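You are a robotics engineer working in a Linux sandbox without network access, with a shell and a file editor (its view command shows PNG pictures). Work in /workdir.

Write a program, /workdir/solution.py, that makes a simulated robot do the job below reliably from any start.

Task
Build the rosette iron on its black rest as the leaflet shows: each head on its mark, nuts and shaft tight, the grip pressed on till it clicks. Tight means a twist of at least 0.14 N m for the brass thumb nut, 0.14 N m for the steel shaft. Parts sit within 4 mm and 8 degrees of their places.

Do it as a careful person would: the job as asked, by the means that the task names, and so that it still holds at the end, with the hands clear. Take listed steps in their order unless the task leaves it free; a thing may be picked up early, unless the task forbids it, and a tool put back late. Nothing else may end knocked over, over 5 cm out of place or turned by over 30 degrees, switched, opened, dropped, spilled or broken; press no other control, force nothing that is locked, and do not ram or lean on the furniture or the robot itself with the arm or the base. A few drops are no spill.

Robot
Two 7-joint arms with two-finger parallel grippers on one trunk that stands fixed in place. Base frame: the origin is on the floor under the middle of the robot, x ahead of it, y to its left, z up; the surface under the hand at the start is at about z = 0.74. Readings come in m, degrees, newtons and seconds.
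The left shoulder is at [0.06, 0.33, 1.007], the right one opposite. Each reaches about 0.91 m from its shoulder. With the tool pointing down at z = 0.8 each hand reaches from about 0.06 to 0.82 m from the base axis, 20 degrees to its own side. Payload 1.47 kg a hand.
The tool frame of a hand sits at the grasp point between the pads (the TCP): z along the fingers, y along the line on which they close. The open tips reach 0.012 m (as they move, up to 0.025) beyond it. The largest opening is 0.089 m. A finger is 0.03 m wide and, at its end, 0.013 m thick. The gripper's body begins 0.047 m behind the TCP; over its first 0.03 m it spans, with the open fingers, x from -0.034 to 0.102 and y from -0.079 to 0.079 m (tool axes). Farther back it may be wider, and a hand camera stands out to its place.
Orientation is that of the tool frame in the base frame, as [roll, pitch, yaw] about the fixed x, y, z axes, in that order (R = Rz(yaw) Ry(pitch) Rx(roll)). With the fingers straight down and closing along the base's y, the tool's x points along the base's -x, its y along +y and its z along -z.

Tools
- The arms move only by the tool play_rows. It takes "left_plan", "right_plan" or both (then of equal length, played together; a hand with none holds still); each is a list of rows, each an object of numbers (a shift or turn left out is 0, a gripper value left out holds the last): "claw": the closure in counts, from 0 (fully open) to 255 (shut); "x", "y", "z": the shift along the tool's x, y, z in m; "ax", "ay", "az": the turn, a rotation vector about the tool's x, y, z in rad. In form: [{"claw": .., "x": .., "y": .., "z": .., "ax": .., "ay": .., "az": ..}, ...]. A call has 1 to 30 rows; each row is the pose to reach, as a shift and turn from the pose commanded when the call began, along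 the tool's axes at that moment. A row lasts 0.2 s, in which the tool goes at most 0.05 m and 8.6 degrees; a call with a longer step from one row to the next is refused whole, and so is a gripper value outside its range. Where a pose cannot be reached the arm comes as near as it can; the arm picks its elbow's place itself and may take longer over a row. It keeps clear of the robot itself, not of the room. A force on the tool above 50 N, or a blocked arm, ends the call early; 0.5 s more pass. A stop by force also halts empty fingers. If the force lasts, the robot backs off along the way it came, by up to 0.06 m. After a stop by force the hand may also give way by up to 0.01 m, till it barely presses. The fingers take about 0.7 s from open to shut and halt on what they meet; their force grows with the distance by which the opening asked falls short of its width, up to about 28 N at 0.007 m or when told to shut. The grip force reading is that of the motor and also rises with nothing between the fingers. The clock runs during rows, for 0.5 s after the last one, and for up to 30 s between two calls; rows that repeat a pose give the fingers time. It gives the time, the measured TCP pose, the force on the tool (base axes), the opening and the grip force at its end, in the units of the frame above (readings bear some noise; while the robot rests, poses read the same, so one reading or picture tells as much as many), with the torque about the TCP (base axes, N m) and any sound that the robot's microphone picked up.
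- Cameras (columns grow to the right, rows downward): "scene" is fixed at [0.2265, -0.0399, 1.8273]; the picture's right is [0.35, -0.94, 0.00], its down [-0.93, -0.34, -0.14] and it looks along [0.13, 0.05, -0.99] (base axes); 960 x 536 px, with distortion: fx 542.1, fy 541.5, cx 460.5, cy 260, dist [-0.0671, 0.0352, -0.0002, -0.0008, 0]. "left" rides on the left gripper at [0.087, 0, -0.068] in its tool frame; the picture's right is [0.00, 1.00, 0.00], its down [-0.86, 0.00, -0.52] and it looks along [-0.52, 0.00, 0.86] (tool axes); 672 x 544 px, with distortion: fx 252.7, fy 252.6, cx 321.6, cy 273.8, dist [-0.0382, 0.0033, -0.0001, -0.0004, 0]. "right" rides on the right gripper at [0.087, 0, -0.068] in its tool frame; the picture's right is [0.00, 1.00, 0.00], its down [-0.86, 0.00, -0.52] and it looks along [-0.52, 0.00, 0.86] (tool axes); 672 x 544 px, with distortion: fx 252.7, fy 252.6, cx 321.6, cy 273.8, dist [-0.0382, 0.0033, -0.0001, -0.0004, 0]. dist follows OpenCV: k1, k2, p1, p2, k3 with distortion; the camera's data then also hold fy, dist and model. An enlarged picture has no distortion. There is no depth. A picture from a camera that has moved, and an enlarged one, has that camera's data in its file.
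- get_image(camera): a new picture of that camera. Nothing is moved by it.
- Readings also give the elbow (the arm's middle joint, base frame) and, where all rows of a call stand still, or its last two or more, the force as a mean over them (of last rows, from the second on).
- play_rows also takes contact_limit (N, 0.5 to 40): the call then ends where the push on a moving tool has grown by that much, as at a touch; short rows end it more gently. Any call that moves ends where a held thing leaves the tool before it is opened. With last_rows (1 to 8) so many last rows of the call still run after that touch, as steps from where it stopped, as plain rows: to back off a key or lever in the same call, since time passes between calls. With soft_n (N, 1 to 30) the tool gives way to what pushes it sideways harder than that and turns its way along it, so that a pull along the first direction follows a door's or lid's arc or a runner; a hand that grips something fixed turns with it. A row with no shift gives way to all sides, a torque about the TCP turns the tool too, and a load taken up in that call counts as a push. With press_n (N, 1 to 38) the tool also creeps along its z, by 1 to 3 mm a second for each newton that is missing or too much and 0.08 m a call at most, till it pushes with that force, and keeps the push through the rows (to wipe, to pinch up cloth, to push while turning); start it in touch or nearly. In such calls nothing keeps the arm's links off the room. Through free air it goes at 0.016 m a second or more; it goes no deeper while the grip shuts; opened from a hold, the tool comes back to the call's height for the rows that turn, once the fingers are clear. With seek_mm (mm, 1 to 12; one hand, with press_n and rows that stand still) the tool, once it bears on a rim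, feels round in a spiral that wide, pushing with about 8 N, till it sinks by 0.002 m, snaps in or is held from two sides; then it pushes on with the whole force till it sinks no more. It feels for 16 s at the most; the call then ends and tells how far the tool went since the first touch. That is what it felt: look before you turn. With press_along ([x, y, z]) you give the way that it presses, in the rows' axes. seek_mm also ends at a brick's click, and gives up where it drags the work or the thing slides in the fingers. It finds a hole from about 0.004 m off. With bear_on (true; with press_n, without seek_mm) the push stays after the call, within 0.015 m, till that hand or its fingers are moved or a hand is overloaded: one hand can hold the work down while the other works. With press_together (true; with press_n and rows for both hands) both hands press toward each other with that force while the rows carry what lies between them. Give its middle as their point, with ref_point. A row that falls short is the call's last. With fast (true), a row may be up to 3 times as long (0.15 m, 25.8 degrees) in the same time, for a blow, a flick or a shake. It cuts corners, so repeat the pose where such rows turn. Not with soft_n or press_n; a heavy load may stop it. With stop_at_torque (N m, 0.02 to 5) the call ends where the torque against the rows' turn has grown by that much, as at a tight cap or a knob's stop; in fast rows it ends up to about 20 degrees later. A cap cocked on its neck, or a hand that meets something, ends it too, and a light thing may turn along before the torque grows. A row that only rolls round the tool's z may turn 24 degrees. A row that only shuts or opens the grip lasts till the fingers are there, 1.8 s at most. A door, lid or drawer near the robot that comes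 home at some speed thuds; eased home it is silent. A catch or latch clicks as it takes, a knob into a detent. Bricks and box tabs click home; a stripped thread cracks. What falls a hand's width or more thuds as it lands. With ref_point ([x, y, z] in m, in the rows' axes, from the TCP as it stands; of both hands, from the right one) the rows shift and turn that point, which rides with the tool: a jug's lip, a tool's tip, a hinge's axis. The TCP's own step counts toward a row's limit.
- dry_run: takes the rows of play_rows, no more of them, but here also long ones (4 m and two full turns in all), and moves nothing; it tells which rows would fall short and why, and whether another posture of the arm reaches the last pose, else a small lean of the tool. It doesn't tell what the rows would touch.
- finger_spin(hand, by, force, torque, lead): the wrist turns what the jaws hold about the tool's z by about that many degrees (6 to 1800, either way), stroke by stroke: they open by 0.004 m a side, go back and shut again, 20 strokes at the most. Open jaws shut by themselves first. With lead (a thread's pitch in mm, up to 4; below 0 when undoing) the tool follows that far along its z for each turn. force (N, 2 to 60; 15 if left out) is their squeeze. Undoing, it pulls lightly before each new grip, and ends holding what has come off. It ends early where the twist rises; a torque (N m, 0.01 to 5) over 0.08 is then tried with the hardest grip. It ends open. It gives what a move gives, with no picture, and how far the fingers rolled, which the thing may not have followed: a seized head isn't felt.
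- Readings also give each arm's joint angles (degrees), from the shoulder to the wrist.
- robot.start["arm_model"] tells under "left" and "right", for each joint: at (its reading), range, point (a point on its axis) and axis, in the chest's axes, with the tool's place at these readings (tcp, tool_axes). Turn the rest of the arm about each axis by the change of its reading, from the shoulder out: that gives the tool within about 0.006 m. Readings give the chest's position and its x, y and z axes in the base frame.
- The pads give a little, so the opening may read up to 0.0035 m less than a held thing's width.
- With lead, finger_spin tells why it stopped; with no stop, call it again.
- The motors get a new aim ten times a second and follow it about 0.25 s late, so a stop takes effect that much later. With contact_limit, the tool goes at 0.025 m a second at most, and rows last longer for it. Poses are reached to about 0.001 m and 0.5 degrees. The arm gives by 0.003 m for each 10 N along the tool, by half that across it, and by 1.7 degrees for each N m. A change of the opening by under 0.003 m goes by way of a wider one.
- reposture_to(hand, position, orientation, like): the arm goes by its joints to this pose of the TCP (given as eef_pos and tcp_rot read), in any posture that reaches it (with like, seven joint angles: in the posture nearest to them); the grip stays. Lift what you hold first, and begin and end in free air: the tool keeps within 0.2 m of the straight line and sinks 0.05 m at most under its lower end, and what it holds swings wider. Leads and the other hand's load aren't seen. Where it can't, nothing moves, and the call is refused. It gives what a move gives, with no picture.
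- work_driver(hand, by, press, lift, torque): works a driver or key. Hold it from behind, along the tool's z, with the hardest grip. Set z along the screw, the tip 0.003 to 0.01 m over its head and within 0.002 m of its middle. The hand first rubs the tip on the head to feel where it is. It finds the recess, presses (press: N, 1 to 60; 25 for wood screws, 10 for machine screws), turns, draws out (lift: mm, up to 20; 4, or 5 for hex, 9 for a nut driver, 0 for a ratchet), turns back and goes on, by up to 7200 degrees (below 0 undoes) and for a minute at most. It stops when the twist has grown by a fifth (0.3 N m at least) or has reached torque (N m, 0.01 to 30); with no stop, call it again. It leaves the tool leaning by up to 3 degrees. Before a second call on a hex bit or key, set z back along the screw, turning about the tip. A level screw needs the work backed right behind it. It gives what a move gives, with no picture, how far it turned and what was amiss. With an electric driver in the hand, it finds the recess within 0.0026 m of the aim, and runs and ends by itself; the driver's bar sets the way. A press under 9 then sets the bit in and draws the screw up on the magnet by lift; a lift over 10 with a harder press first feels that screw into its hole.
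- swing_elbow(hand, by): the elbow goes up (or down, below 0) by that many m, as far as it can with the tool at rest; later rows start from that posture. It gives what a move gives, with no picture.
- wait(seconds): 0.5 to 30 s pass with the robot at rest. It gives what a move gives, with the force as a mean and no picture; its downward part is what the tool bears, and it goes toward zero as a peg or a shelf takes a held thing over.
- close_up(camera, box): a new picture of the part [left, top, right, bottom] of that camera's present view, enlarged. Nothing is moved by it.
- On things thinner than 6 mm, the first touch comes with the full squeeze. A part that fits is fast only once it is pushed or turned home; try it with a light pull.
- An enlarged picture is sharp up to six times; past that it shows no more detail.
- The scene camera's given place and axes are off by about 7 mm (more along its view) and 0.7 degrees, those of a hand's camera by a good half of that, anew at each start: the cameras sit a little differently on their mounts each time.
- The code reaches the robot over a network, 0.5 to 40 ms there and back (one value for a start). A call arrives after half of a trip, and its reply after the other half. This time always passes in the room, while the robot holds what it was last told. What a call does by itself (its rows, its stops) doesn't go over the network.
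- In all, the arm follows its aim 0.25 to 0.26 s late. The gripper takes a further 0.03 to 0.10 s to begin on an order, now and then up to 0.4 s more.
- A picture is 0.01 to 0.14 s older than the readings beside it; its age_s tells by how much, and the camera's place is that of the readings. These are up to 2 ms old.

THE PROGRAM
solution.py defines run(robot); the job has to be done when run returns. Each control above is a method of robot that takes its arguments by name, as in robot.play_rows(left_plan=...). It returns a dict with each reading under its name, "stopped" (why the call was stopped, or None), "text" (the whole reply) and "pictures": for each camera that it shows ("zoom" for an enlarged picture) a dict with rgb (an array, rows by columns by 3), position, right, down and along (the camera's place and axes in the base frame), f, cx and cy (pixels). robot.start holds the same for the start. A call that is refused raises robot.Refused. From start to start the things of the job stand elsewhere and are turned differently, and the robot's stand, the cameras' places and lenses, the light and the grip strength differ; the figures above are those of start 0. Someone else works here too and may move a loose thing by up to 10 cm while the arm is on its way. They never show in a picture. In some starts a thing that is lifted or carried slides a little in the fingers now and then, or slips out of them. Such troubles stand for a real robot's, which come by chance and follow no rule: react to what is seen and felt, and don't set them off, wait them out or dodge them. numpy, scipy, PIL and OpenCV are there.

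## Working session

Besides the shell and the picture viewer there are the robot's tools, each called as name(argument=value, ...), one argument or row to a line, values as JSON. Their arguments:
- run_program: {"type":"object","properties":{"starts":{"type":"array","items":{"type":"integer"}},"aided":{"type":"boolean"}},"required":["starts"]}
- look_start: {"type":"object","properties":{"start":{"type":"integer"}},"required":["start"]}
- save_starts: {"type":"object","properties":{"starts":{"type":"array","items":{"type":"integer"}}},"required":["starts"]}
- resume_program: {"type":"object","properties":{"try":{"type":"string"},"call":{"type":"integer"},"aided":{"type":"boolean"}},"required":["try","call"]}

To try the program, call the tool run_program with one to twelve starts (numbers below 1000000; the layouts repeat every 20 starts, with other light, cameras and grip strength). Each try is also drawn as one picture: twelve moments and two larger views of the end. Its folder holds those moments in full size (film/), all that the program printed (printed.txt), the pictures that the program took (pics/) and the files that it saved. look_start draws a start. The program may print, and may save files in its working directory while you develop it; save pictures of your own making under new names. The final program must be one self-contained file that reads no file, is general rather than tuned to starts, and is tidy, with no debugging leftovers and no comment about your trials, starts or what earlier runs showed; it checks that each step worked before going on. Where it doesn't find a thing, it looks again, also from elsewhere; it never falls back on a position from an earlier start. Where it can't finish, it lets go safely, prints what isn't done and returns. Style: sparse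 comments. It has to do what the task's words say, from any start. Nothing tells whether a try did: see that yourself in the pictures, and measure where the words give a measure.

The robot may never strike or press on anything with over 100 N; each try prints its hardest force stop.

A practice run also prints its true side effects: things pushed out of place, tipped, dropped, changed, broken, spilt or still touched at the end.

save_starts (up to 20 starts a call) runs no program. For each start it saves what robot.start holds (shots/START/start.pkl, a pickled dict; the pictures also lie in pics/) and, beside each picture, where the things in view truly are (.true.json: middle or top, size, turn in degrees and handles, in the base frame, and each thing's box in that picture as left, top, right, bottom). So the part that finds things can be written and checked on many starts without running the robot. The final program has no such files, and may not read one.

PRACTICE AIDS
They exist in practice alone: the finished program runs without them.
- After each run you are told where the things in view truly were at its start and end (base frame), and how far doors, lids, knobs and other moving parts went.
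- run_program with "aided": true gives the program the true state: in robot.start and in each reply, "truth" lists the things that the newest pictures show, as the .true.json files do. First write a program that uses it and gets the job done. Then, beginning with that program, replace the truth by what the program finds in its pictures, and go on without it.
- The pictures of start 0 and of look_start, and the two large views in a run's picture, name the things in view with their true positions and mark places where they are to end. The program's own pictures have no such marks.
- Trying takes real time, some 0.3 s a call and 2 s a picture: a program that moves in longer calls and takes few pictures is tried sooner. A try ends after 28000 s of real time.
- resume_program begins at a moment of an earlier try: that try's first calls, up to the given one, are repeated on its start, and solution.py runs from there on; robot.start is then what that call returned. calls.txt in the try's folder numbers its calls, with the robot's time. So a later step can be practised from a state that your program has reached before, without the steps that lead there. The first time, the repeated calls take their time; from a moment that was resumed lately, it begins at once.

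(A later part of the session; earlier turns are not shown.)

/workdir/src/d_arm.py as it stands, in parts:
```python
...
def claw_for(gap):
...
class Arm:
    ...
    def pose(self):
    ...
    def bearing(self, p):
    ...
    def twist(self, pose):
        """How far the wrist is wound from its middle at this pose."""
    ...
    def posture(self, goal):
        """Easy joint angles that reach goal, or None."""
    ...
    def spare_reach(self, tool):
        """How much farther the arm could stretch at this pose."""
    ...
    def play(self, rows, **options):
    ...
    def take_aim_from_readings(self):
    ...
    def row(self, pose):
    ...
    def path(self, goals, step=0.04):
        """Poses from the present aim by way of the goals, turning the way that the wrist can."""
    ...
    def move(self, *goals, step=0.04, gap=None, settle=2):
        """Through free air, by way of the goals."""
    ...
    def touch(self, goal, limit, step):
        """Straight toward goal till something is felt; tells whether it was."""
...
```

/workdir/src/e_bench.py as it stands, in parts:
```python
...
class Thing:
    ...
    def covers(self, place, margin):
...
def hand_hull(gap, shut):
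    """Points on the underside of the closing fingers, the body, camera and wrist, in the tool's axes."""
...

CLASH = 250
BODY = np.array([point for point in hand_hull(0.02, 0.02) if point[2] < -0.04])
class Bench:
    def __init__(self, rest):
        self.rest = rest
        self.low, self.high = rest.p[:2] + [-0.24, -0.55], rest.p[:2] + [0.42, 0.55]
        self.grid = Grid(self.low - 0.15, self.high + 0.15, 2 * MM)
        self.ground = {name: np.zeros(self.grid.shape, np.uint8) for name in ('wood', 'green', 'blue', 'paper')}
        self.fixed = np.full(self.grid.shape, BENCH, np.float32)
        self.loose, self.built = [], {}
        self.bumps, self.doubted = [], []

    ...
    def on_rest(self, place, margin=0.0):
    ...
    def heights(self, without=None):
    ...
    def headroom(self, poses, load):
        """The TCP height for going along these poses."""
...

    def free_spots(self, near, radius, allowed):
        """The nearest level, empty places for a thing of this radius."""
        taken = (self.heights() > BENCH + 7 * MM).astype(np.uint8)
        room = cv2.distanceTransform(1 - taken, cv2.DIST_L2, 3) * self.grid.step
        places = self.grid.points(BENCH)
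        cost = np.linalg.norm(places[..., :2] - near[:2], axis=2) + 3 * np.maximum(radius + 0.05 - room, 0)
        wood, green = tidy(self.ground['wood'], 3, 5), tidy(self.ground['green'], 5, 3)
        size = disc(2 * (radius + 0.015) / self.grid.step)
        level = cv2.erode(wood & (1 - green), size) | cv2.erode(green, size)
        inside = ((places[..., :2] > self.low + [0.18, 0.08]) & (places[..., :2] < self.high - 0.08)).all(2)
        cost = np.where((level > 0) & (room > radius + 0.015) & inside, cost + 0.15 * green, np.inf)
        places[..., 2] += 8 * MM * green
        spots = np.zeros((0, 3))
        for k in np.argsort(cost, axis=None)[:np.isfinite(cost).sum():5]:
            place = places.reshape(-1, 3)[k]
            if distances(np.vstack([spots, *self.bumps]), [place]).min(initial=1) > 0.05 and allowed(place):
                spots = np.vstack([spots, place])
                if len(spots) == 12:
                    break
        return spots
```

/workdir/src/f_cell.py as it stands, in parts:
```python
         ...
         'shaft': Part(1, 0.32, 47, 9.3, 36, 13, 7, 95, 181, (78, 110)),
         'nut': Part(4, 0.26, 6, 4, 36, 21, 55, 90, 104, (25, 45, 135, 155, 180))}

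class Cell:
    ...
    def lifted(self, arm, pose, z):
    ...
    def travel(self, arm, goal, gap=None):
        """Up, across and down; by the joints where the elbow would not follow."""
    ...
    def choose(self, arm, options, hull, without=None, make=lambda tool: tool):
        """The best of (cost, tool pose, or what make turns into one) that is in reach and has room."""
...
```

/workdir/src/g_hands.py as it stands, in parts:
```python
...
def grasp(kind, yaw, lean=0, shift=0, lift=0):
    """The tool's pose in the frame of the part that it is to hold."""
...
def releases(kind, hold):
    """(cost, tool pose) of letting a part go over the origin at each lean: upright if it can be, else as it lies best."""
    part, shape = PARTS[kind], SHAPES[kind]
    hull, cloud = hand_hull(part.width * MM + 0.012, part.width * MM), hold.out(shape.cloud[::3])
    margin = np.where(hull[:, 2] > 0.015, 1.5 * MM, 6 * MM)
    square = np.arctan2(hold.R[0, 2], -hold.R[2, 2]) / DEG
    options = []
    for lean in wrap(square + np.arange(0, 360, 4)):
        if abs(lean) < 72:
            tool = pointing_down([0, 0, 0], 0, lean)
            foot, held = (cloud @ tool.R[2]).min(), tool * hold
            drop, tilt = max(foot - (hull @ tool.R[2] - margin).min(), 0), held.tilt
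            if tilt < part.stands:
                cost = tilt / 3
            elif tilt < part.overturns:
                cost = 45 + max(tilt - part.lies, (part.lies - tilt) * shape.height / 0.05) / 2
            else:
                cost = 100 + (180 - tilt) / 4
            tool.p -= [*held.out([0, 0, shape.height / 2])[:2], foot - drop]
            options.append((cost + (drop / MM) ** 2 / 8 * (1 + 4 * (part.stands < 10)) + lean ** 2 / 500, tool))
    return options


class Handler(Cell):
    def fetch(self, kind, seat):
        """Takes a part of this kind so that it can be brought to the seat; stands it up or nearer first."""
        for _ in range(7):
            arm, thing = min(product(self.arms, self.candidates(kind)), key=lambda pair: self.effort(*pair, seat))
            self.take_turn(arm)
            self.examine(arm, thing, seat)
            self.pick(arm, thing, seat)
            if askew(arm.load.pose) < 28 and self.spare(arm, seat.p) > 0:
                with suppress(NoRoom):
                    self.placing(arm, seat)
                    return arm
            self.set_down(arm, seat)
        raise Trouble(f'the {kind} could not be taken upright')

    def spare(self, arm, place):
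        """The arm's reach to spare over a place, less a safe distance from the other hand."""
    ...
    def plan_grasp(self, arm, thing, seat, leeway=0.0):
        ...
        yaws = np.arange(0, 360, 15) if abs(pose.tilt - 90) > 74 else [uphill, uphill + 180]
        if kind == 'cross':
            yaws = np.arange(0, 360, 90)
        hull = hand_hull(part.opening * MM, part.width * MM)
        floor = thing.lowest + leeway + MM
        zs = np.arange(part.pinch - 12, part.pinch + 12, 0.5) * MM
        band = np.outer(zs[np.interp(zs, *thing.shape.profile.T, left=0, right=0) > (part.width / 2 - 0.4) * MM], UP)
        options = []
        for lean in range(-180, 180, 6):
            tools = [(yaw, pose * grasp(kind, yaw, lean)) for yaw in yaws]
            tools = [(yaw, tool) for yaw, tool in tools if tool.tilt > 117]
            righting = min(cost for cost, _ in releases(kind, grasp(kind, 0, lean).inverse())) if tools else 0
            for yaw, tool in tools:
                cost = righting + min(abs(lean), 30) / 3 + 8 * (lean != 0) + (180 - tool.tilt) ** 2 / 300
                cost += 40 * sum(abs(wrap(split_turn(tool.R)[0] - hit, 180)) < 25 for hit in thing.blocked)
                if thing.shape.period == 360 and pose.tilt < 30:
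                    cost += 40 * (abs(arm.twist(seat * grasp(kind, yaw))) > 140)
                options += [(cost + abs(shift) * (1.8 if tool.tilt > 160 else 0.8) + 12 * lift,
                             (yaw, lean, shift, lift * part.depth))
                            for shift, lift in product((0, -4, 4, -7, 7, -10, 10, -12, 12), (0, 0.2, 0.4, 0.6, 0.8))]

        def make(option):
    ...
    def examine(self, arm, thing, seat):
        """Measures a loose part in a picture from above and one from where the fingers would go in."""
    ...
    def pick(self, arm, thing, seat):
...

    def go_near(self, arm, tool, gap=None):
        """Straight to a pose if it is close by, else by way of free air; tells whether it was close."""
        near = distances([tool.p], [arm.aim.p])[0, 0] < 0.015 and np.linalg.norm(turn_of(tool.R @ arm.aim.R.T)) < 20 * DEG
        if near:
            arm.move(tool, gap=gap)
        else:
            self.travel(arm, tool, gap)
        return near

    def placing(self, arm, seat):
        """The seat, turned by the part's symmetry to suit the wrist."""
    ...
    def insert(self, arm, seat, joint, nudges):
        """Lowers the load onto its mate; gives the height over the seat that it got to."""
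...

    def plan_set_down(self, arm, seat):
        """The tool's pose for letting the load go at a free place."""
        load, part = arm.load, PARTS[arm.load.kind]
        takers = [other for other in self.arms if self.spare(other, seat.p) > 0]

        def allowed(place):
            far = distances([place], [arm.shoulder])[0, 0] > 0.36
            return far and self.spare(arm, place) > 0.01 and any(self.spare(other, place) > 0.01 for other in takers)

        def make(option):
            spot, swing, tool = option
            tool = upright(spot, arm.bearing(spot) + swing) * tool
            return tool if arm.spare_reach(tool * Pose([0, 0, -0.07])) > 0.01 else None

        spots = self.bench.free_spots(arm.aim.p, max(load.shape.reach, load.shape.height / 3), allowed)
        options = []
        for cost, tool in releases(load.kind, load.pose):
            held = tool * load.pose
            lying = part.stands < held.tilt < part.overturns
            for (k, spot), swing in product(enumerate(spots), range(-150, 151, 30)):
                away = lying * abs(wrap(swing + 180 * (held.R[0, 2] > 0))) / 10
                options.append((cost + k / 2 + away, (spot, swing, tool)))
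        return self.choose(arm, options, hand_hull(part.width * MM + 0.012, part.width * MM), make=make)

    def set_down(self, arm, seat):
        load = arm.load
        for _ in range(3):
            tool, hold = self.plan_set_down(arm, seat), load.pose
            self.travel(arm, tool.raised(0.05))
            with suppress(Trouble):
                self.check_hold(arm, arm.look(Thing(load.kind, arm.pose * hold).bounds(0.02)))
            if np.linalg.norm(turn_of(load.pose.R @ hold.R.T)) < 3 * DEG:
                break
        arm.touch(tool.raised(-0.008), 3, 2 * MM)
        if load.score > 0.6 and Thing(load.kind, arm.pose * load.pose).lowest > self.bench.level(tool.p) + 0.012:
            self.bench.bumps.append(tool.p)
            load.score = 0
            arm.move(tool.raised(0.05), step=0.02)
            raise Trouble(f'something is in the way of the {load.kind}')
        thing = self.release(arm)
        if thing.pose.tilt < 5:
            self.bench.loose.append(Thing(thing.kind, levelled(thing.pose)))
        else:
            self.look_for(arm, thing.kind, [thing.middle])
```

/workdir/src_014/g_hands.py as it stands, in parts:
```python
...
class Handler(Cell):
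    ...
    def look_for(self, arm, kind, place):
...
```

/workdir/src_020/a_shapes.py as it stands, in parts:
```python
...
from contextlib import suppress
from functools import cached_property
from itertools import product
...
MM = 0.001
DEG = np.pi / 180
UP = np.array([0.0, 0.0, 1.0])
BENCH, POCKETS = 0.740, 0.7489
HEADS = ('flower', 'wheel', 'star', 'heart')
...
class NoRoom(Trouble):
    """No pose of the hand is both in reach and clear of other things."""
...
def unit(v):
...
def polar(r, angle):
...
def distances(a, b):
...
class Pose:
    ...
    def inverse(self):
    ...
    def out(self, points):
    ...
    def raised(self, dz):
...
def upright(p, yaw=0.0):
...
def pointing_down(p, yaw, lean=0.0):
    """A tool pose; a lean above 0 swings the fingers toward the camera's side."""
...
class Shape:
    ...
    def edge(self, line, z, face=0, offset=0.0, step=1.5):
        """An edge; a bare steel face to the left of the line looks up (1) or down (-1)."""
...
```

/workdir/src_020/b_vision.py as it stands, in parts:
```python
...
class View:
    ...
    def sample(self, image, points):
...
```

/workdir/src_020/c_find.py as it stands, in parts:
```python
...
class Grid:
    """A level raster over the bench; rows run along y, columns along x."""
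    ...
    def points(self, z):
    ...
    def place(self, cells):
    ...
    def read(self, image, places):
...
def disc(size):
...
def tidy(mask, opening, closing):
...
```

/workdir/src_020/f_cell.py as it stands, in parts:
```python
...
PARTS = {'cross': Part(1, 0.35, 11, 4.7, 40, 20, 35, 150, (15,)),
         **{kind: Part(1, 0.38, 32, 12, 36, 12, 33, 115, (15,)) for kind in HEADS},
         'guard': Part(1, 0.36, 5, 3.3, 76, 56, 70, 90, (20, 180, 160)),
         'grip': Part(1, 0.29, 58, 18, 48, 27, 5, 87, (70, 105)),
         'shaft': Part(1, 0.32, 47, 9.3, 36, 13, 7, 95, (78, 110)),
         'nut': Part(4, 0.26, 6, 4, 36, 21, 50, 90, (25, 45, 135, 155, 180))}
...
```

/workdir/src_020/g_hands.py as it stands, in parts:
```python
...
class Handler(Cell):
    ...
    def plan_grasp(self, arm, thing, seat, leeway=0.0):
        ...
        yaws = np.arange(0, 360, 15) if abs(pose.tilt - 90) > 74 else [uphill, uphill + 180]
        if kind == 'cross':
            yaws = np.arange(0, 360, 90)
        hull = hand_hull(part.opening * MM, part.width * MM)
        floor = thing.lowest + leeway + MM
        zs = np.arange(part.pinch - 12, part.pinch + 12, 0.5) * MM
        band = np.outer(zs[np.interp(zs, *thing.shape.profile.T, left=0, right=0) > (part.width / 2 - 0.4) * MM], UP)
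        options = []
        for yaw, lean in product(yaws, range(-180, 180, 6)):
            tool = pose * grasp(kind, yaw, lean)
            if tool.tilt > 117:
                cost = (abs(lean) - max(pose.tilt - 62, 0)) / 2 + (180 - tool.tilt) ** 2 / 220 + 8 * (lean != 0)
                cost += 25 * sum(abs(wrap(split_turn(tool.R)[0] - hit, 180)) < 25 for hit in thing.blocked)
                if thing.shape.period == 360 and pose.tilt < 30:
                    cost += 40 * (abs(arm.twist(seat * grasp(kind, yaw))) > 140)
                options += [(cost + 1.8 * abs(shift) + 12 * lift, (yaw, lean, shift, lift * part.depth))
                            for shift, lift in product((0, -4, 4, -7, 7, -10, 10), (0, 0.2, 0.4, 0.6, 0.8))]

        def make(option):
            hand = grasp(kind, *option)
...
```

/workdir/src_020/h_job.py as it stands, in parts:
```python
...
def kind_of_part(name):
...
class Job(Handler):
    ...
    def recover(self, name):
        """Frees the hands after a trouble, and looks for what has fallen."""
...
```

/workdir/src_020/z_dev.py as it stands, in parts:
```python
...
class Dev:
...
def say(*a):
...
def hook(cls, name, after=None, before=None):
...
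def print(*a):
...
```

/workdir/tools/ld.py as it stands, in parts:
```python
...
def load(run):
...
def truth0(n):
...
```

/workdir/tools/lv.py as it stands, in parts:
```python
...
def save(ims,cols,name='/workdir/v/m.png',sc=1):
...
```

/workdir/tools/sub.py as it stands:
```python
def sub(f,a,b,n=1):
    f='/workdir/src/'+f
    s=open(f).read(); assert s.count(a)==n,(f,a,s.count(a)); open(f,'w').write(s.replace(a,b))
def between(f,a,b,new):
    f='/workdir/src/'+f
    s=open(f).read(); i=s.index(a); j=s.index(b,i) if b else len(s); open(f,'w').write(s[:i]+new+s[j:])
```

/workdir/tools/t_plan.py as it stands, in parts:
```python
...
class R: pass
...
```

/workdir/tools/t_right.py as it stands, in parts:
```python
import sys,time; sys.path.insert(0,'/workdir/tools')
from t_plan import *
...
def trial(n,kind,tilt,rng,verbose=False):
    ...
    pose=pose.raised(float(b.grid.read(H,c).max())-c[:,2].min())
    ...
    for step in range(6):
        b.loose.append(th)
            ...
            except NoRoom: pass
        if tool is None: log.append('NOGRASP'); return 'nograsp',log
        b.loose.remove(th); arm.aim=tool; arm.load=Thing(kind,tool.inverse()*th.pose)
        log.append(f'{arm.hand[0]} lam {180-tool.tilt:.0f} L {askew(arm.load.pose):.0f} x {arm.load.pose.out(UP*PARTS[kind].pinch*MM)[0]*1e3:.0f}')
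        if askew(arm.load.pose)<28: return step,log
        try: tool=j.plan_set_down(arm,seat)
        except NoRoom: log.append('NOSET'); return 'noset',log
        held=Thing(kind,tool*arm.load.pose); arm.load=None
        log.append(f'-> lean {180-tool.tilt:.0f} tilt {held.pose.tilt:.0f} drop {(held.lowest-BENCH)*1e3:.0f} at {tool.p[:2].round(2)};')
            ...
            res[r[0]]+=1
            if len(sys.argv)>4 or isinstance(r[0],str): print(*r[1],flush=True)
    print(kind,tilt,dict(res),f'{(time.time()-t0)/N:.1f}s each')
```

```bash
cd /workdir; cat /tmp/a.txt; python3 - <<'E'
import sys; sys.path.insert(0,'/workdir/tools')
from sub import *
sub('g_hands.py','cost = 45 + max(','cost = 75 + max(')
sub('g_hands.py','cost = 100 + (180','cost = 160 + (180')
sub('e_bench.py','CLASH = 250','CLASH = 330')
sub('f_cell.py',"55, 90, 104, (25","55, 90, 102, (25")
E
(timeout 550 python3 tools/t_right.py nut 90 30 v > /tmp/b.txt 2>&1; timeout 300 python3 tools/t_right.py shaft 95 20 v >> /tmp/b.txt 2>&1 ) & timeout 500 python3 tools/t_right.py nut 180 20 v; wait; cat /tmp/b.txt
```

```text
0 nut [ 0.37 -0.32] r lam 54 L 126 x -12 -> lean 26 tilt 100 drop 6 at [ 0.6  -0.33]; r lam 0 L 90 x -10 -> lean 38 tilt 52 drop 16 at [ 0.59 -0.34]; r lam 0 L 0 x -4
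1 nut [ 0.72 -0.01] r lam 48 L 132 x -12 -> lean 32 tilt 100 drop 8 at [ 0.69 -0.1 ]; r lam 24 L 114 x 0 -> lean 62 tilt 52 drop 6 at [ 0.72 -0.2 ]; r lam 0 L 0 x -0
2 nut [ 0.6  -0.33] r lam 36 L 144 x 12 -> lean 44 tilt 100 drop 12 at [ 0.69 -0.31]; r lam 18 L 72 x 0 -> lean 32 tilt 40 drop 4 at [ 0.69 -0.33]; r lam 0 L 0 x 0
3 nut [ 0.5  -0.14] r lam 54 L 126 x -12 -> lean 26 tilt 100 drop 14 at [ 0.46 -0.09]; r lam 18 L 72 x 0 -> lean 32 tilt 40 drop 12 at [ 0.45 -0.11]; r lam 0 L 0 x -0
4 nut [ 0.45 -0.3 ] r lam 30 L 150 x 12 -> lean 50 tilt 100 drop 21 at [ 0.48 -0.28]; r lam 30 L 120 x -4 -> lean 68 tilt 52 drop 19 at [ 0.44 -0.2 ]; r lam 0 L 0 x 0
5 nut [ 0.58 -0.09] l lam 60 L 120 x -12 -> lean 20 tilt 100 drop 3 at [0.61 0.15]; l lam 18 L 72 x -0 -> lean 28 tilt 44 drop 3 at [0.59 0.21]; l lam 0 L 0 x -0
6 nut [ 0.56 -0.03] l lam 54 L 126 x -12 -> lean 26 tilt 100 drop 6 at [ 0.56 -0.05]; l lam 18 L 72 x -0 -> lean 32 tilt 40 drop 4 at [ 0.57 -0.03]; l lam 0 L 0 x 0
7 nut [ 0.43 -0.33] r lam 54 L 126 x -12 -> lean 30 tilt 96 drop 15 at [ 0.46 -0.33]; r lam 30 L 120 x 10 -> lean 32 tilt 88 drop 8 at [ 0.49 -0.3 ]; r lam 0 L 90 x -12 -> lean 38 tilt 52 drop 25 at [ 0.52 -0.26]; r lam 0 L 0 x -0
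8 nut [0.36 0.07] l lam 0 L 180 x -12 -> lean 0 tilt 180 drop 8 at [ 0.38 -0.01]; l lam 36 L 144 x 12 -> lean 44 tilt 100 drop 20 at [ 0.44 -0.04]; r lam 18 L 72 x 0 -> lean 32 tilt 40 drop 12 at [ 0.42 -0.05]; r lam 0 L 0 x 0
9 nut [ 0.62 -0.05] r lam 54 L 126 x -12 -> lean 26 tilt 100 drop 14 at [ 0.54 -0.06]; r lam 18 L 72 x -0 -> lean 32 tilt 40 drop 12 at [ 0.53 -0.06]; r lam 0 L 0 x 0
10 nut [ 0.38 -0.27] r lam 30 L 150 x 12 -> lean 50 tilt 100 drop 13 at [ 0.46 -0.12]; r lam 0 L 90 x 0 -> lean 38 tilt 52 drop 4 at [ 0.44 -0.13]; r lam 0 L 0 x -0
11 nut [ 0.45 -0.42] r lam 36 L 144 x 12 -> lean 44 tilt 100 drop 11 at [ 0.61 -0.38]; r lam 18 L 72 x -0 -> lean 32 tilt 40 drop 4 at [ 0.6 -0.4]; r lam 0 L 0 x -0
12 nut [ 0.38 -0.17] r lam 54 L 126 x -12 -> lean 26 tilt 100 drop 14 at [ 0.42 -0.17]; r lam 0 L 90 x 0 -> lean 38 tilt 52 drop 18 at [ 0.42 -0.17]; r lam 0 L 0 x -0
13 nut [ 0.39 -0.36] NOGRASP
14 nut [0.41 0.06] l lam 0 L 180 x -12 -> lean 4 tilt 176 drop -0 at [0.44 0.22]; l lam 48 L 132 x -12 -> lean 32 tilt 100 drop 16 at [0.46 0.28]; l lam 6 L 84 x -0 -> lean 32 tilt 52 drop 11 at [0.45 0.28]; l lam 0 L 0 x 0
15 nut [ 0.51 -0.12] r lam 54 L 126 x -12 -> lean 26 tilt 100 drop 6 at [ 0.64 -0.18]; r lam 6 L 84 x 0 -> lean 32 tilt 52 drop 1 at [ 0.64 -0.22]; r lam 0 L 0 x -0
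16 nut [ 0.44 -0.18] r lam 54 L 126 x -12 -> lean 26 tilt 100 drop 14 at [ 0.46 -0.18]; r lam 12 L 78 x -0 -> lean 30 tilt 48 drop 11 at [ 0.45 -0.19]; r lam 0 L 0 x 0
17 nut [ 0.37 -0.36] r lam 54 L 126 x -12 -> lean 26 tilt 100 drop 14 at [ 0.49 -0.36]; r lam 12 L 78 x 0 -> lean 30 tilt 48 drop 11 at [ 0.47 -0.36]; r lam 0 L 0 x -0
18 nut [ 0.62 -0.3 ] NOGRASP
19 nut [ 0.27 -0.01] l lam 30 L 150 x 12 -> lean 50 tilt 100 drop 21 at [ 0.37 -0.05]; l lam 18 L 72 x 0 -> lean 28 tilt 44 drop 11 at [ 0.35 -0.05]; l lam 0 L 0 x 0
nut 180.0 {2: 15, 3: 3, 'nograsp': 2} 7.6s each
0 nut [ 0.37 -0.32] r lam 18 L 72 x 0 -> lean 28 tilt 44 drop 11 at [ 0.42 -0.3 ]; r lam 0 L 0 x -0
1 nut [ 0.72 -0.01] r lam 6 L 96 x 0 -> lean 44 tilt 52 drop 13 at [ 0.58 -0.01]; r lam 0 L 0 x 0
2 nut [ 0.6  -0.33] r lam 30 L 120 x 7 -> lean 20 tilt 100 drop -0 at [ 0.64 -0.32]; r lam 6 L 84 x -4 -> lean 32 tilt 52 drop 5 at [ 0.67 -0.29]; r lam 0 L 0 x 0
3 nut [ 0.5  -0.14] r lam 18 L 72 x -0 -> lean 32 tilt 40 drop 12 at [ 0.5  -0.14]; r lam 0 L 0 x 0
4 nut [ 0.45 -0.3 ] r lam 18 L 108 x 0 -> lean 56 tilt 52 drop 14 at [ 0.48 -0.26]; r lam 0 L 0 x -0
5 nut [ 0.58 -0.09] r lam 12 L 102 x -12 -> lean 14 tilt 88 drop 1 at [ 0.61 -0.04]; r lam 6 L 84 x -0 -> lean 32 tilt 52 drop 1 at [ 0.65 -0.04]; r lam 0 L 0 x 0
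6 nut [ 0.56 -0.03] r lam 6 L 84 x -0 -> lean 32 tilt 52 drop 3 at [ 0.57 -0.05]; r lam 0 L 0 x 0
7 nut [ 0.43 -0.33] r lam 6 L 84 x -0 -> lean 32 tilt 52 drop 11 at [ 0.44 -0.33]; r lam 0 L 0 x -0
8 nut [0.36 0.07] NOGRASP
9 nut [ 0.62 -0.05] r lam 18 L 72 x -0 -> lean 44 tilt 28 drop 6 at [ 0.66 -0.04]; r lam 0 L 0 x 0
10 nut [ 0.38 -0.27] r lam 12 L 102 x 0 -> lean 50 tilt 52 drop 5 at [ 0.4  -0.11]; r lam 0 L 0 x -0
11 nut [ 0.45 -0.42] r lam 12 L 102 x -0 -> lean 50 tilt 52 drop 6 at [ 0.59 -0.37]; r lam 0 L 0 x 0
12 nut [ 0.38 -0.17] r lam 0 L 90 x -12 -> lean 38 tilt 52 drop 25 at [ 0.43 -0.16]; r lam 0 L 0 x -0
13 nut [ 0.39 -0.36] NOGRASP
14 nut [0.41 0.06] NOGRASP
15 nut [ 0.51 -0.12] r lam 6 L 96 x -0 -> lean 44 tilt 52 drop 13 at [ 0.51 -0.13]; r lam 0 L 0 x -0
16 nut [ 0.44 -0.18] r lam 18 L 72 x -0 -> lean 32 tilt 40 drop 12 at [ 0.43 -0.18]; r lam 0 L 0 x -0
17 nut [ 0.37 -0.36] r lam 18 L 72 x 0 -> lean 32 tilt 40 drop 12 at [ 0.44 -0.37]; r lam 0 L 0 x 0
18 nut [ 0.62 -0.3 ] NOGRASP
19 nut [ 0.27 -0.01] l lam 12 L 78 x -0 -> lean 30 tilt 48 drop 11 at [ 0.35 -0.06]; l lam 0 L 0 x -0
0 nut [ 0.32 -0.35] r lam 18 L 72 x -0 -> lean 32 tilt 40 drop 4 at [ 0.46 -0.42]; r lam 12 L 12 x -0
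1 nut [ 0.56 -0.19] r lam 18 L 72 x -0 -> lean 32 tilt 40 drop 12 at [ 0.56 -0.19]; r lam 0 L 0 x 0
2 nut [ 0.47 -0.13] l lam 0 L 90 x -0 -> lean 38 tilt 52 drop 4 at [ 0.58 -0.09]; r lam 0 L 0 x 0
3 nut [ 0.53 -0.09] r lam 24 L 66 x 0 -> lean 34 tilt 32 drop 12 at [ 0.51 -0.1 ]; r lam 0 L 0 x 0
4 nut [ 0.39 -0.37] r lam 18 L 108 x 0 -> lean 56 tilt 52 drop 6 at [ 0.64 -0.43]; r lam 0 L 0 x 0
5 nut [ 0.62 -0.09] r lam 24 L 66 x 0 -> lean 34 tilt 32 drop 4 at [ 0.62 -0.05]; r lam 0 L 0 x 0
6 nut [ 0.42 -0.24] r lam 18 L 72 x -0 -> lean 32 tilt 40 drop 12 at [ 0.42 -0.24]; r lam 0 L 0 x 0
7 nut [ 0.37 -0.12] l lam 24 L 66 x -12 -> lean 18 tilt 48 drop 12 at [ 0.46 -0.15]; l lam 0 L 0 x 0
8 nut [0.34 0.09] l lam 6 L 84 x 12 -> lean 36 tilt 48 drop -0 at [0.42 0.32]; l lam 0 L 0 x 0
9 nut [ 0.42 -0.29] r lam 18 L 72 x 0 -> lean 32 tilt 40 drop 12 at [ 0.48 -0.27]; r lam 0 L 0 x 0
nut 90.0 {1: 24, 2: 2, 'nograsp': 4} 3.3s each
0 shaft [ 0.54 -0.18] r lam 29 L 66 x 10 -> lean 66 tilt 0 drop 0 at [ 0.61 -0.21]; r lam 0 L 0 x 0
1 shaft [ 0.57 -0.02] l lam 23 L 72 x -0 -> lean 68 tilt 4 drop 0 at [0.67 0.05]; l lam 0 L 0 x 0
2 shaft [ 0.57 -0.21] r lam 23 L 72 x 0 -> lean 68 tilt 4 drop -0 at [ 0.64 -0.22]; r lam 0 L 0 x 0
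3 shaft [ 0.56 -0.06] r lam 35 L 60 x 10 -> lean 60 tilt 0 drop 0 at [ 0.65 -0.19]; r lam 0 L 0 x 0
4 shaft [ 0.53 -0.12] r lam 35 L 60 x 10 -> lean 60 tilt 0 drop 0 at [ 0.62 -0.09]; r lam 0 L 0 x -0
5 shaft [ 0.52 -0.06] r lam 23 L 72 x 0 -> lean 68 tilt 4 drop -0 at [ 0.63 -0.08]; r lam 0 L 0 x -0
6 shaft [ 0.59 -0.2 ] r lam 35 L 60 x 10 -> lean 60 tilt 0 drop 0 at [ 0.57 -0.18]; r lam 0 L 0 x 0
7 shaft [ 0.61 -0.18] r lam 1 L 96 x -0 -> lean 0 tilt 96 drop -0 at [ 0.7  -0.18]; r lam 1 L 96 x -0 -> lean 0 tilt 96 drop -0 at [ 0.71 -0.18]; r lam 1 L 96 x 0 -> lean 0 tilt 96 drop -0 at [ 0.71 -0.18]; r lam 1 L 96 x -0 -> lean 0 tilt 96 drop -0 at [ 0.72 -0.18]; r lam 1 L 96 x 0 -> lean 0 tilt 96 drop -0 at [ 0.72 -0.18]; r lam 1 L 96 x 0 -> lean 0 tilt 96 drop -0 at [ 0.72 -0.18];
8 shaft [ 0.5  -0.06] r lam 23 L 72 x 4 -> lean 68 tilt 4 drop 8 at [ 0.51 -0.08]; r lam 0 L 0 x -0
9 shaft [ 0.61 -0.09] r lam 23 L 72 x 0 -> lean 68 tilt 4 drop 8 at [ 0.61 -0.11]; r lam 0 L 0 x -0
10 shaft [ 0.52 -0.22] r lam 35 L 60 x 10 -> lean 60 tilt 0 drop 0 at [ 0.59 -0.2 ]; r lam 0 L 0 x -0
11 shaft [ 0.47 -0.25] r lam 23 L 72 x -0 -> lean 68 tilt 4 drop 0 at [ 0.58 -0.23]; r lam 0 L 0 x -0
12 shaft [ 0.57 -0.11] r lam 59 L 36 x -12 -> lean 36 tilt 0 drop 0 at [ 0.64 -0.07]; r lam 0 L 0 x -0
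13 shaft [ 0.51 -0.29] r lam 35 L 60 x 10 -> lean 60 tilt 0 drop 0 at [ 0.6  -0.32]; r lam 0 L 0 x -0
14 shaft [ 0.68 -0.14] r lam 47 L 48 x -12 -> lean 44 tilt 4 drop -0 at [ 0.7  -0.21]; r lam 0 L 0 x -0
15 shaft [ 0.62 -0.1 ] r lam 29 L 66 x 10 -> lean 66 tilt 0 drop 0 at [ 0.63 -0.22]; r lam 0 L 0 x -0
16 shaft [ 0.62 -0.07] r lam 29 L 66 x 7 -> lean 66 tilt 0 drop 0 at [ 0.68 -0.08]; r lam 0 L 0 x -0
17 shaft [ 0.61 -0.26] r lam 47 L 48 x -12 -> lean 44 tilt 4 drop -0 at [ 0.7  -0.29]; r lam 0 L 0 x 0
18 shaft [ 0.56 -0.22] r lam 7 L 102 x 0 -> lean 6 tilt 96 drop 0 at [ 0.57 -0.11]; r lam 29 L 66 x 4 -> lean 66 tilt 0 drop 0 at [ 0.56 -0.09]; r lam 0 L 0 x 0
19 shaft [ 0.53 -0.15] r lam 35 L 60 x 10 -> lean 60 tilt 0 drop 0 at [ 0.6  -0.12]; r lam 0 L 0 x 0
shaft 95.0 {1: 18, 'loop': 1, 2: 1} 2.3s each
```

```bash
cd /workdir; (timeout 280 python3 -u tools/t_plan.py > /tmp/a.txt 2>&1 &); python3 - <<'E'
import sys; sys.path.insert(0,'/workdir/tools')
from lv import *
ims=[]
for n in (0,1,2,4,5,7,9,12):
    s=pickle.load(open(f'/workdir/shots/{n}/start.pkl','rb')); T=truth0(n); b=[t for k,t in T.items() if 'board' in k][0]
    v=View(s['pictures']['right']); P=upright([*b['centre'][:2],0.748],b['yaw']+90)
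    g=Grid([-0.14,-0.16],[0.14,0.16],0.001); pts=P.out(g.points(0))
    im=v.sample(v.rgb,pts); ims.append(np.uint8(np.clip(im*1.4,0,255)).transpose(1,0,2)[::-1,::-1].copy())
save(ims,4)
E
```

```text
(no output)
```

View /workdir/v/m.png

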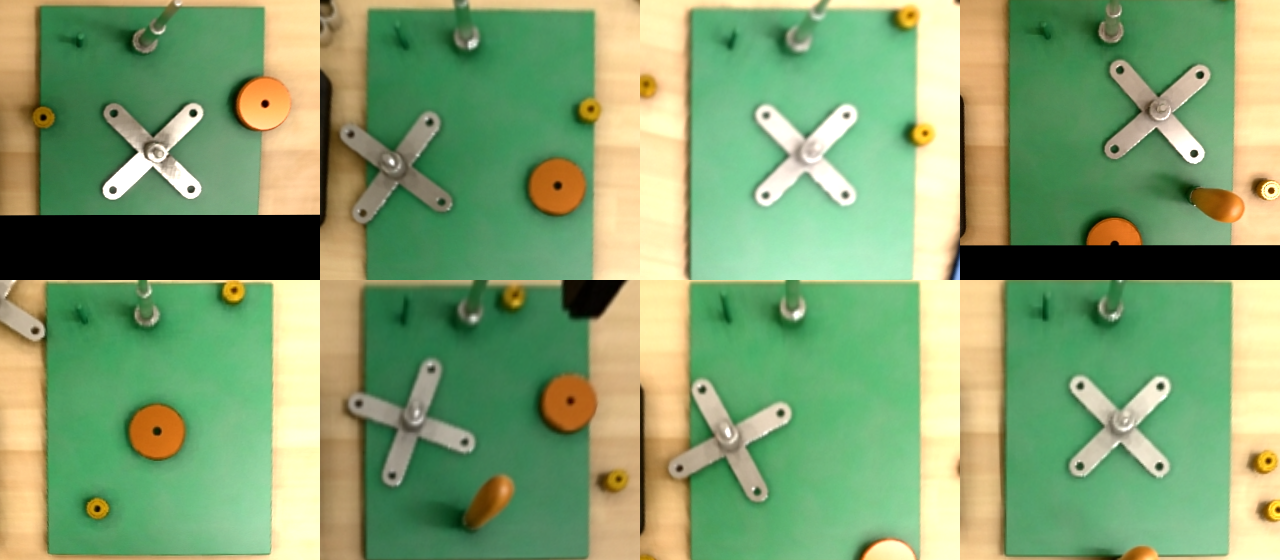

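```bash
cd /workdir; cat /tmp/a.txt; python3 - <<'E'
import sys; sys.path.insert(0,'/workdir/tools')
from sub import *
between('e_bench.py','    def free_spots(','        size = disc(','''    def room(self, taken):
        return cv2.distanceTransform(1 - taken.astype(np.uint8), cv2.DIST_L2, 3) * self.grid.step

    def elbow_room(self, thing):
        """How far each place is from whatever would stop this thing, and from the bench's edge."""
        ground = tidy(self.ground['wood'] | self.ground['green'] | self.on_rest(self.grid.points(0)), 3, 41)
        return self.room((self.heights(thing) > thing.lowest + 4 * MM) | (ground == 0))

    def free_spots(self, near, radius, allowed):
        """The nearest level, empty places for a thing of this radius."""
        places = self.grid.points(BENCH)
        room, open_air = (self.room(self.heights() > BENCH + height) for height in (7 * MM, 35 * MM))
        cost = np.linalg.norm(places[..., :2] - near[:2], axis=2)
        cost += 3 * np.maximum(radius + 0.05 - room, 0) + 1.5 * np.maximum(0.17 - open_air, 0)
        wood, green = tidy(self.ground['wood'], 3, 5), tidy(self.ground['green'], 5, 3)
''')
sub('e_bench.py','''            if distances(np.vstack([spots, *self.bumps]), [place]).min(initial=1) > 0.05 and allowed(place):''','''            if distances(np.vstack([spots, *self.shunned[-4:]]), [place]).min(initial=1) > 0.06 and allowed(place):''')
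sub('e_bench.py','self.bumps, self.doubted','self.shunned, self.doubted')
sub('e_bench.py','if len(spots) == 12:','if len(spots) == 16:')
sub('g_hands.py','self.bench.bumps.append(tool.p)','self.bench.shunned.append(tool.p)')
sub('g_hands.py','''            self.pick(arm, thing, seat)
            if askew''','''            try:
                self.pick(arm, thing, seat)
            except NoRoom:
                self.make_room(arm, thing, seat)
                continue
            if askew''')
sub('g_hands.py','''                    return arm
            self.set_down(arm, seat)''','''                    return arm
            self.bench.shunned.append(thing.middle)
            self.set_down(arm, seat)''')
sub('g_hands.py','''    def go_near(self''','''    def make_room(self, arm, thing, seat):
        """Pushes a part out of a tight place, or else takes its nearest neighbour away."""
        if len(thing.failures) < 5:
            with suppress(NoRoom):
                return self.push(arm, thing, *self.plan_push(arm, thing))
        neighbours = [other for other in self.bench.loose if other is not thing and other.covers(thing.middle, 0.1)]
        if not neighbours:
            raise NoRoom(f'the {arm.hand} hand cannot get at the {thing.kind}')
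        other = min(neighbours, key=lambda other: np.hypot(*(other.middle - thing.middle)[:2]) - other.shape.height / 2)
        self.examine(arm, other, seat)
        self.pick(arm, other, seat)
        self.bench.shunned += [other.middle, thing.middle]
        self.set_down(arm, seat)

    def plan_push(self, arm, thing, length=0.045):
        """Where the shut fingers start, just behind the part, and where they end."""
        hull, cloud = hand_hull(0, 0), thing.pose.out(thing.shape.cloud[::3])
        room, crowding = self.bench.elbow_room(thing), self.bench.crowding(hull, thing)
        options, ends = [], {}
        for heading in range(0, 360, 15):
            way = np.r_[polar(1, heading * DEG), 0]
            free = [self.bench.grid.read(room, cloud + share * length * way).min() for share in (0.2, 0.5, 1, 1.3)]
            if min(free) == 0:
                continue
            for swing, lean, rise in product(range(0, 360, 45), (0, 20, 40), (2 * MM, 7 * MM, 15 * MM)):
                tool = pointing_down([0, 0, 0], heading + swing, lean)
                hand = tool.out(hull)
                tool.p += thing.middle * [1, 1, 0] + UP * (thing.lowest + rise - hand[:, 2].min())
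                tool.p -= hand[hand[:, 2] < hand[:, 2].min() + 3 * MM].mean(0) * [1, 1, 0]
                hand = tool.out(hull)
                hand = hand[hand[:, 2] < cloud[:, 2].max() + 2 * MM]
                if thing.lowest + rise < cloud[:, 2].max() - 4 * MM:
                    tool.p -= way * ((hand @ way).max() - (cloud @ way).min() + 3 * MM)
                    cost = 2000 * max(0.05 - min(free[2:]), 0) + rise / MM + lean / 4 + 6 * (swing % 90 > 0)
                    options.append((cost, (tool, way * (length + 3 * MM))))

        def make(option):
            tool, shift = option
            ends[tool] = Pose(tool.p + shift, tool.R)
            passing = [tool.raised(0.02), Pose(tool.p + shift / 2, tool.R), ends[tool]]
            return tool if all(crowding(pose) < CLASH and arm.spare_reach(pose) > 0.01 for pose in passing) else None
        start = self.choose(arm, options, hull, thing, make)
        return start, ends[start]

    def push(self, arm, thing, start, end):
        self.travel(arm, start.raised(0.06), gap=0.0)
        if not arm.touch(start, 3, 4 * MM) or arm.pose.p[2] < start.p[2] + 2 * MM:
            arm.move(arm.aim.raised(MM), settle=0)
            arm.touch(Pose([*end.p[:2], arm.aim.p[2]], end.R), 8, 4 * MM)
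        back = 3 * MM * unit(start.p - end.p)
        arm.move(Pose(arm.aim.p + back, end.R), Pose(arm.aim.p + back + 0.06 * UP, end.R), step=0.02)
        self.bench.loose.remove(thing)
        self.look_for(arm, thing.kind, [thing.middle + end.p - start.p])
        for other in self.bench.loose:
            if other.kind == thing.kind and other.covers(thing.middle, 0.06):
                other.failures = thing.failures

    def go_near(self''')
E
python3 - <<'E'
s=open('/workdir/tools/t_right.py').read()
s=s.replace("""        if tool is None: log.append('NOGRASP'); return 'nograsp',log
""","""        if tool is None:
            for arm in arms:
                try: a,e=j.plan_push(arm,th); break
                except NoRoom: pass
            else: log.append('NOGRASP '+str([(o.kind,(o.middle-th.middle)[:2].round(3)) for o in b.loose if o is not th and o.covers(th.middle,0.1)])); return 'nograsp',log
            log.append(f'PUSH {arm.hand[0]} {((e.p-a.p)*1e3).round()} lean {180-a.tilt:.0f} z {a.p[2]*1e3:.0f};'); b.loose.remove(th); th=Thing(kind,Pose(th.pose.p+(e.p-a.p)*0.9,th.pose.R)); continue
""").replace("        try: tool=j.plan_set_down","        b.shunned.append(th.middle)\n        try: tool=j.plan_set_down").replace("if len(sys.argv)>4 or isinstance(r[0],str)","if len(sys.argv)>4 or isinstance(r[0],str) or 'PUSH' in str(r[1]) or r[0]>2")
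open('/workdir/tools/t_right.py','w').write(s)
E
(timeout 280 python3 tools/t_right.py nut 90 40  > /tmp/b.txt 2>&1; timeout 280 python3 tools/t_right.py shaft 95 40 >> /tmp/b.txt 2>&1 ) & timeout 300 python3 tools/t_right.py nut 180 20; timeout 250 python3 tools/t_right.py star 110 30; wait; cat /tmp/b.txt
```

```text
0 12 10.2s []
1 12 11.9s ['nut[ 0.796 -0.11 ] r lean 12 hold [ 2.753  0.    30.195] there 0.03']
2 12 8.3s []
3 12 11.5s []
4 12 11.6s []
5 12 12.3s ['flower[0.363 0.538] l lean 12 hold [ 6.653  0.    44.478] there 0.21']
8 nut [0.36 0.07] l lam 0 L 180 x -12 -> lean 0 tilt 180 drop 0 at [0.65 0.05]; l lam 54 L 126 x -12 -> lean 26 tilt 100 drop 6 at [0.6  0.26]; l lam 12 L 78 x 0 -> lean 26 tilt 52 drop 2 at [0.61 0.36]; l lam 0 L 0 x 0
13 nut [ 0.39 -0.36] NOGRASP [('grip', array([-0.029,  0.006]))]
14 nut [0.41 0.06] l lam 0 L 180 x -12 -> lean 4 tilt 176 drop -0 at [0.44 0.22]; l lam 48 L 132 x -12 -> lean 32 tilt 100 drop 16 at [0.47 0.31]; l lam 6 L 84 x 0 -> lean 32 tilt 52 drop 11 at [0.45 0.37]; l lam 0 L 0 x 0
18 nut [ 0.62 -0.3 ] NOGRASP [('guard', array([-0.003, -0.113])), ('shaft', array([-0.046,  0.014]))]
nut 180.0 {2: 16, 3: 2, 'nograsp': 2} 12.7s each
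10 star [0.32 0.21] l lam 8 L 102 x 4 -> lean 10 tilt 112 drop 0 at [0.45 0.48]; l lam 10 L 102 x 4 -> lean 10 tilt 112 drop 0 at [0.55 0.51]; l lam 28 L 84 x 0 -> lean 52 tilt 32 drop 15 at [0.51 0.53]; l lam 12 L 12 x 0
7 star [0.5  0.41] l lam 10 L 120 x 10 -> lean 8 tilt 112 drop -2 at [0.45 0.37]; l lam 10 L 102 x 4 -> lean 10 tilt 112 drop 0 at [0.52 0.35]; l lam 22 L 90 x -0 -> lean 22 tilt 112 drop -1 at [0.57 0.39]; l lam 28 L 84 x -0 -> lean 52 tilt 32 drop 15 at [0.56 0.44]; l lam 18 L 18 x 0
8 star [0.55 0.12] PUSH l [24. 42.  0.] lean 40 z 784; l lam 20 L 90 x -0 -> lean 62 tilt 28 drop -0 at [0.65 0.13]; l lam 0 L 0 x -0
star 110.0 {1: 24, 3: 1, 2: 4, 4: 1} 4.3s each
8 nut [0.36 0.07] PUSH l [-24.  42.   0.] lean 0 z 780; l lam 0 L 90 x 4 -> lean 38 tilt 52 drop 6 at [0.65 0.14]; l lam 0 L 0 x 0
13 nut [ 0.39 -0.36] NOGRASP [('grip', array([-0.029,  0.006]))]
14 nut [0.41 0.06] PUSH l [-24. -42.   0.] lean 0 z 780; l lam 6 L 96 x 4 -> lean 44 tilt 52 drop 16 at [ 0.44 -0.09]; r lam 0 L 0 x -0
18 nut [ 0.62 -0.3 ] NOGRASP [('guard', array([-0.003, -0.113])), ('shaft', array([-0.046,  0.014]))]
nut 90.0 {1: 34, 2: 4, 'nograsp': 2} 5.6s each
7 shaft [ 0.61 -0.18] r lam 1 L 96 x -0 -> lean 0 tilt 96 drop -0 at [ 0.7  -0.18]; r lam 1 L 96 x -0 -> lean 0 tilt 96 drop -0 at [ 0.74 -0.23]; r lam 1 L 96 x 0 -> lean 0 tilt 96 drop -0 at [ 0.73 -0.29]; r lam 1 L 96 x -0 -> lean 0 tilt 96 drop -0 at [ 0.74 -0.35]; r lam 1 L 96 x 0 -> lean 0 tilt 96 drop -0 at [ 0.74 -0.41]; r lam 1 L 96 x -0 -> lean 0 tilt 96 drop -0 at [ 0.73 -0.47];
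7 shaft [ 0.58 -0.18] r lam 1 L 96 x -0 -> lean 0 tilt 96 drop -0 at [ 0.7  -0.18]; r lam 1 L 96 x -0 -> lean 0 tilt 96 drop -0 at [ 0.73 -0.23]; r lam 1 L 96 x 0 -> lean 0 tilt 96 drop -0 at [ 0.74 -0.29]; r lam 1 L 96 x -0 -> lean 0 tilt 96 drop -0 at [ 0.74 -0.35]; r lam 1 L 96 x -0 -> lean 0 tilt 96 drop -0 at [ 0.74 -0.41]; r lam 1 L 96 x 0 -> lean 0 tilt 96 drop -0 at [ 0.73 -0.47];
shaft 95.0 {1: 35, 'loop': 2, 2: 3} 4.8s each
```

```bash
cd /workdir; python3 - <<'E'
import sys; sys.path.insert(0,'/workdir/tools')
from sub import *
between('g_hands.py','    def plan_set_down(','    def set_down','''    def plan_set_down(self, arm, seat):
        """The tool's pose for letting the load go at a free place; if not upright, where it can be taken aslant."""
        load, part = arm.load, PARTS[arm.load.kind]
        takers = [other for other in self.arms if self.spare(other, seat.p) > 0]
        hull = hand_hull(part.width * MM + 0.012, part.width * MM)
        crowding = self.bench.crowding(hull)

        def allowed(place):
            far = distances([place], [arm.shoulder])[0, 0] > 0.36
            return far and self.spare(arm, place) > 0.01 and any(self.spare(other, place) > 0.01 for other in takers)

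        def make(option):
            spot, swing, tool = option
            tool = upright(spot, arm.bearing(spot) + swing) * tool
            held = tool * load.pose
            again = pointing_down(spot + 0.042 * UP, np.arctan2(held.R[1, 2], held.R[0, 2]) / DEG, -30)
            if held.tilt > part.stands and (abs(arm.twist(again)) > 125 or arm.spare_reach(again) < 0.045
                                            or crowding(again) > CLASH or arm.posture(again) is None):
                return None
            return tool if arm.spare_reach(tool * Pose([0, 0, -0.07])) > 0.01 else None

        spots = self.bench.free_spots(arm.aim.p, max(load.shape.reach, load.shape.height / 3), allowed)
        options = [(cost + k / 2, (spot, swing, tool)) for (cost, tool), (k, spot), swing
                   in product(releases(load.kind, load.pose), enumerate(spots), range(-150, 151, 30))]
        return self.choose(arm, options, hull, make=make)

''')
sub('g_hands.py','''            righting = min(cost for cost, _ in releases(kind, grasp(kind, 0, lean).inverse())) if tools else 0
            for yaw, tool in tools:
                cost = righting + min''','''            for yaw, tool in tools:
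                cost = righting(kind, lean) + min''')
sub('g_hands.py','''            tools = [(yaw, pose * grasp(kind, yaw, lean)) for yaw in yaws]
            tools = [(yaw, tool) for yaw, tool in tools if tool.tilt > 117]
            for yaw, tool in tools:
''','''            tool = pose * grasp(kind, yaw, lean)
            if tool.tilt > 117:
''')
sub('g_hands.py','''        for lean in range(-180, 180, 6):
            tool = pose''','''        for yaw, lean in product(yaws, range(-180, 180, 6)):
            tool = pose''')
sub('g_hands.py','''class Handler(Cell):''','''@cache
def righting(kind, lean):
    """The cost of the best release after a grasp at this lean."""
    return min(cost for cost, _ in releases(kind, grasp(kind, 0, lean).inverse()))


class Handler(Cell):''')
sub('a_shapes.py','import cached_property','import cache, cached_property')
E
cat > exp/drops.py <<'E'

# experiment: drop parts again and again and get them back
def let_fall(self, arm, seat, rng):
    goal = (self.placing(arm, seat) * arm.load.pose.inverse()).raised(0.05)
    z = self.bench.headroom([arm.aim, *arm.path([goal])], arm.load)
    way = [self.lifted(arm, pose, z) for pose in (arm.aim, goal)]
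    rows = [arm.row(p) for p in (arm.path(way) + [way[-1]] * 9)[:9]]
    k = int(rng.choice([2, 3, 3, 4, 4, 5]))
    rows = rows[:k + 3]
    rows[k]['claw'] = claw_for(arm.gap + 0.014); rows[k + 2]['claw'] = 255
    say('DROP', arm.load.kind, 'row', k)
    load, arm.load = arm.load, None
    arm.play(rows); arm.play([{'claw': 255}])
    arm.load = load; arm.take_aim_from_readings()
def cycle(self, name, count, rng):
    kind = kind_of_part(name)
    for i in range(count + 1):
        t0, n0 = Dev.t, Dev.n
        for attempt in range(7):
            try:
                self.recover(name)
                seat = self.seat(name, self.arms[0]) if kind not in ('guard', 'grip') else self.seat('shaft', self.arms[0])
                if i == count and kind in HEADS + ('cross',):
                    self.place(name)
                else:
                    arm = self.fetch(kind, seat)
                    if i == count: self.set_down(arm, seat)
                    else: let_fall(self, arm, seat, rng)
                say('GOT', kind, i, 'attempts', attempt + 1, f't {Dev.t - t0:.0f} calls {Dev.n - n0}')
                break
            except Exception as e:
                print(f'{kind}: {e}')
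                if isinstance(e, Lost): say('GAVEUP lost', kind); return
        else:
            say('GAVEUP', kind); return
def build(self):
    rng = np.random.default_rng(int(abs(self.robot.start['right_eef_pos'][0]) * 1e4 + abs(self.robot.start['left_eef_pos'][1]) * 1e8))
    drops = rng.permutation([1, 1, 1, 0])
    for kind, n in zip(HEADS, drops): cycle(self, kind, n, rng)
    if len(self.bench.built) < 4: return ['x']
    cycle(self, 'cross', 1, rng)
    if len(self.bench.built) < 5: return ['x']
    for name, n in (('shaft', 3), ('star nut', 2), ('grip', 2), ('flower nut', 2), ('guard', 2), ('wheel nut', 2)):
        cycle(self, name, n, rng)
    return []
Job.build = build
hook(Handler, 'push', lambda r, s, arm, thing, a, b: say('  PUSHED', thing.kind, np.round(thing.middle * 1e3), np.round((b.p - a.p) * 1e3), 'lean', round(180 - a.tilt)))
hook(Handler, 'make_room', None, lambda s, arm, thing, seat: say('  MAKEROOM', thing.kind))
E
(timeout 280 python3 tools/t_right.py shaft 95 40 > /tmp/b.txt 2>&1;  timeout 280 python3 tools/t_right.py grip 87 40 >> /tmp/b.txt 2>&1 ) & timeout 250 python3 tools/t_right.py star 110 30;  timeout 200 python3 tools/t_right.py guard 180 10 v; wait; cat /tmp/b.txt /tmp/a.txt
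```

```text
8 star [0.55 0.12] PUSH l [24. 42.  0.] lean 40 z 784; l lam 20 L 90 x -0 -> lean 62 tilt 28 drop -0 at [0.65 0.13]; l lam 0 L 0 x -0
star 110.0 {1: 24, 2: 6} 3.4s each
0 guard [ 0.49 -0.28] r lam 36 L 144 x 12 -> lean 68 tilt 76 drop 17 at [ 0.42 -0.24]; r lam 0 L 0 x 0
1 guard [ 0.46 -0.1 ] r lam 36 L 144 x 12 -> lean 68 tilt 76 drop 17 at [ 0.5  -0.07]; r lam 0 L 0 x -0
2 guard [ 0.6  -0.07] r lam 60 L 120 x -12 -> lean 44 tilt 76 drop 16 at [ 0.64 -0.12]; r lam 0 L 0 x -0
3 guard [ 0.52 -0.21] r lam 36 L 144 x 12 -> lean 68 tilt 76 drop 17 at [ 0.5  -0.13]; r lam 0 L 0 x 0
4 guard [ 0.38 -0.12] l lam 36 L 144 x 12 -> lean 68 tilt 76 drop 9 at [0.65 0.01]; l lam 0 L 0 x -0
5 guard [ 0.44 -0.07] r lam 36 L 144 x 12 -> lean 68 tilt 76 drop 9 at [ 0.62 -0.11]; r lam 0 L 0 x -0
6 guard [ 0.64 -0.3 ] r lam 60 L 120 x -12 -> lean 44 tilt 76 drop 16 at [ 0.67 -0.25]; r lam 0 L 0 x 0
7 guard [ 0.56 -0.24] r lam 36 L 144 x 12 -> lean 68 tilt 76 drop 17 at [ 0.52 -0.33]; r lam 0 L 0 x 0
8 guard [ 0.43 -0.17] r lam 36 L 144 x 12 -> lean 68 tilt 76 drop 17 at [ 0.43 -0.1 ]; r lam 0 L 0 x 0
9 guard [ 0.42 -0.17] r lam 36 L 144 x 12 -> lean 68 tilt 76 drop 17 at [ 0.48 -0.13]; r lam 0 L 0 x -0
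guard 180.0 {1: 10} 4.7s each
shaft 95.0 {1: 35, 2: 5} 3.4s each
3 grip [0.56 0.1 ] PUSH l [34. 34.  0.] lean 0 z 780; l lam 21 L 66 x 0 -> lean 66 tilt 0 drop 0 at [0.6  0.18]; l lam 0 L 0 x 0
6 grip [0.35 0.13] PUSH l [-12. -46.   0.] lean 20 z 783; PUSH l [ 0. 48.  0.] lean 0 z 767; PUSH l [ 0. 48.  0.] lean 0 z 767; PUSH l [ 0. 48.  0.] lean 0 z 767; l lam 21 L 66 x 0 -> lean 66 tilt 0 drop 0 at [0.41 0.33]; l lam 0 L 0 x -0
grip 87.0 {2: 11, 1: 28, 5: 1} 3.0s each
0 12 10.2s []
1 12 11.9s ['nut[ 0.796 -0.11 ] r lean 12 hold [ 2.753  0.    30.195] there 0.03']
2 12 8.3s []
3 12 11.5s []
4 12 11.6s []
5 12 12.3s ['flower[0.363 0.538] l lean 12 hold [ 6.653  0.    44.478] there 0.21']
6 12 15.6s []
7 12 22.3s []
8 12 19.7s []
9 12 18.6s []
10 12 25.3s []
11 12 20.9s []
12 12 17.6s []
13 12 30.0s ['nut[ 0.267 -0.296] r lean 6 hold [ 0.627  0.    27.894] there 0.07']
14 12 16.9s []
15 12 18.3s []
```

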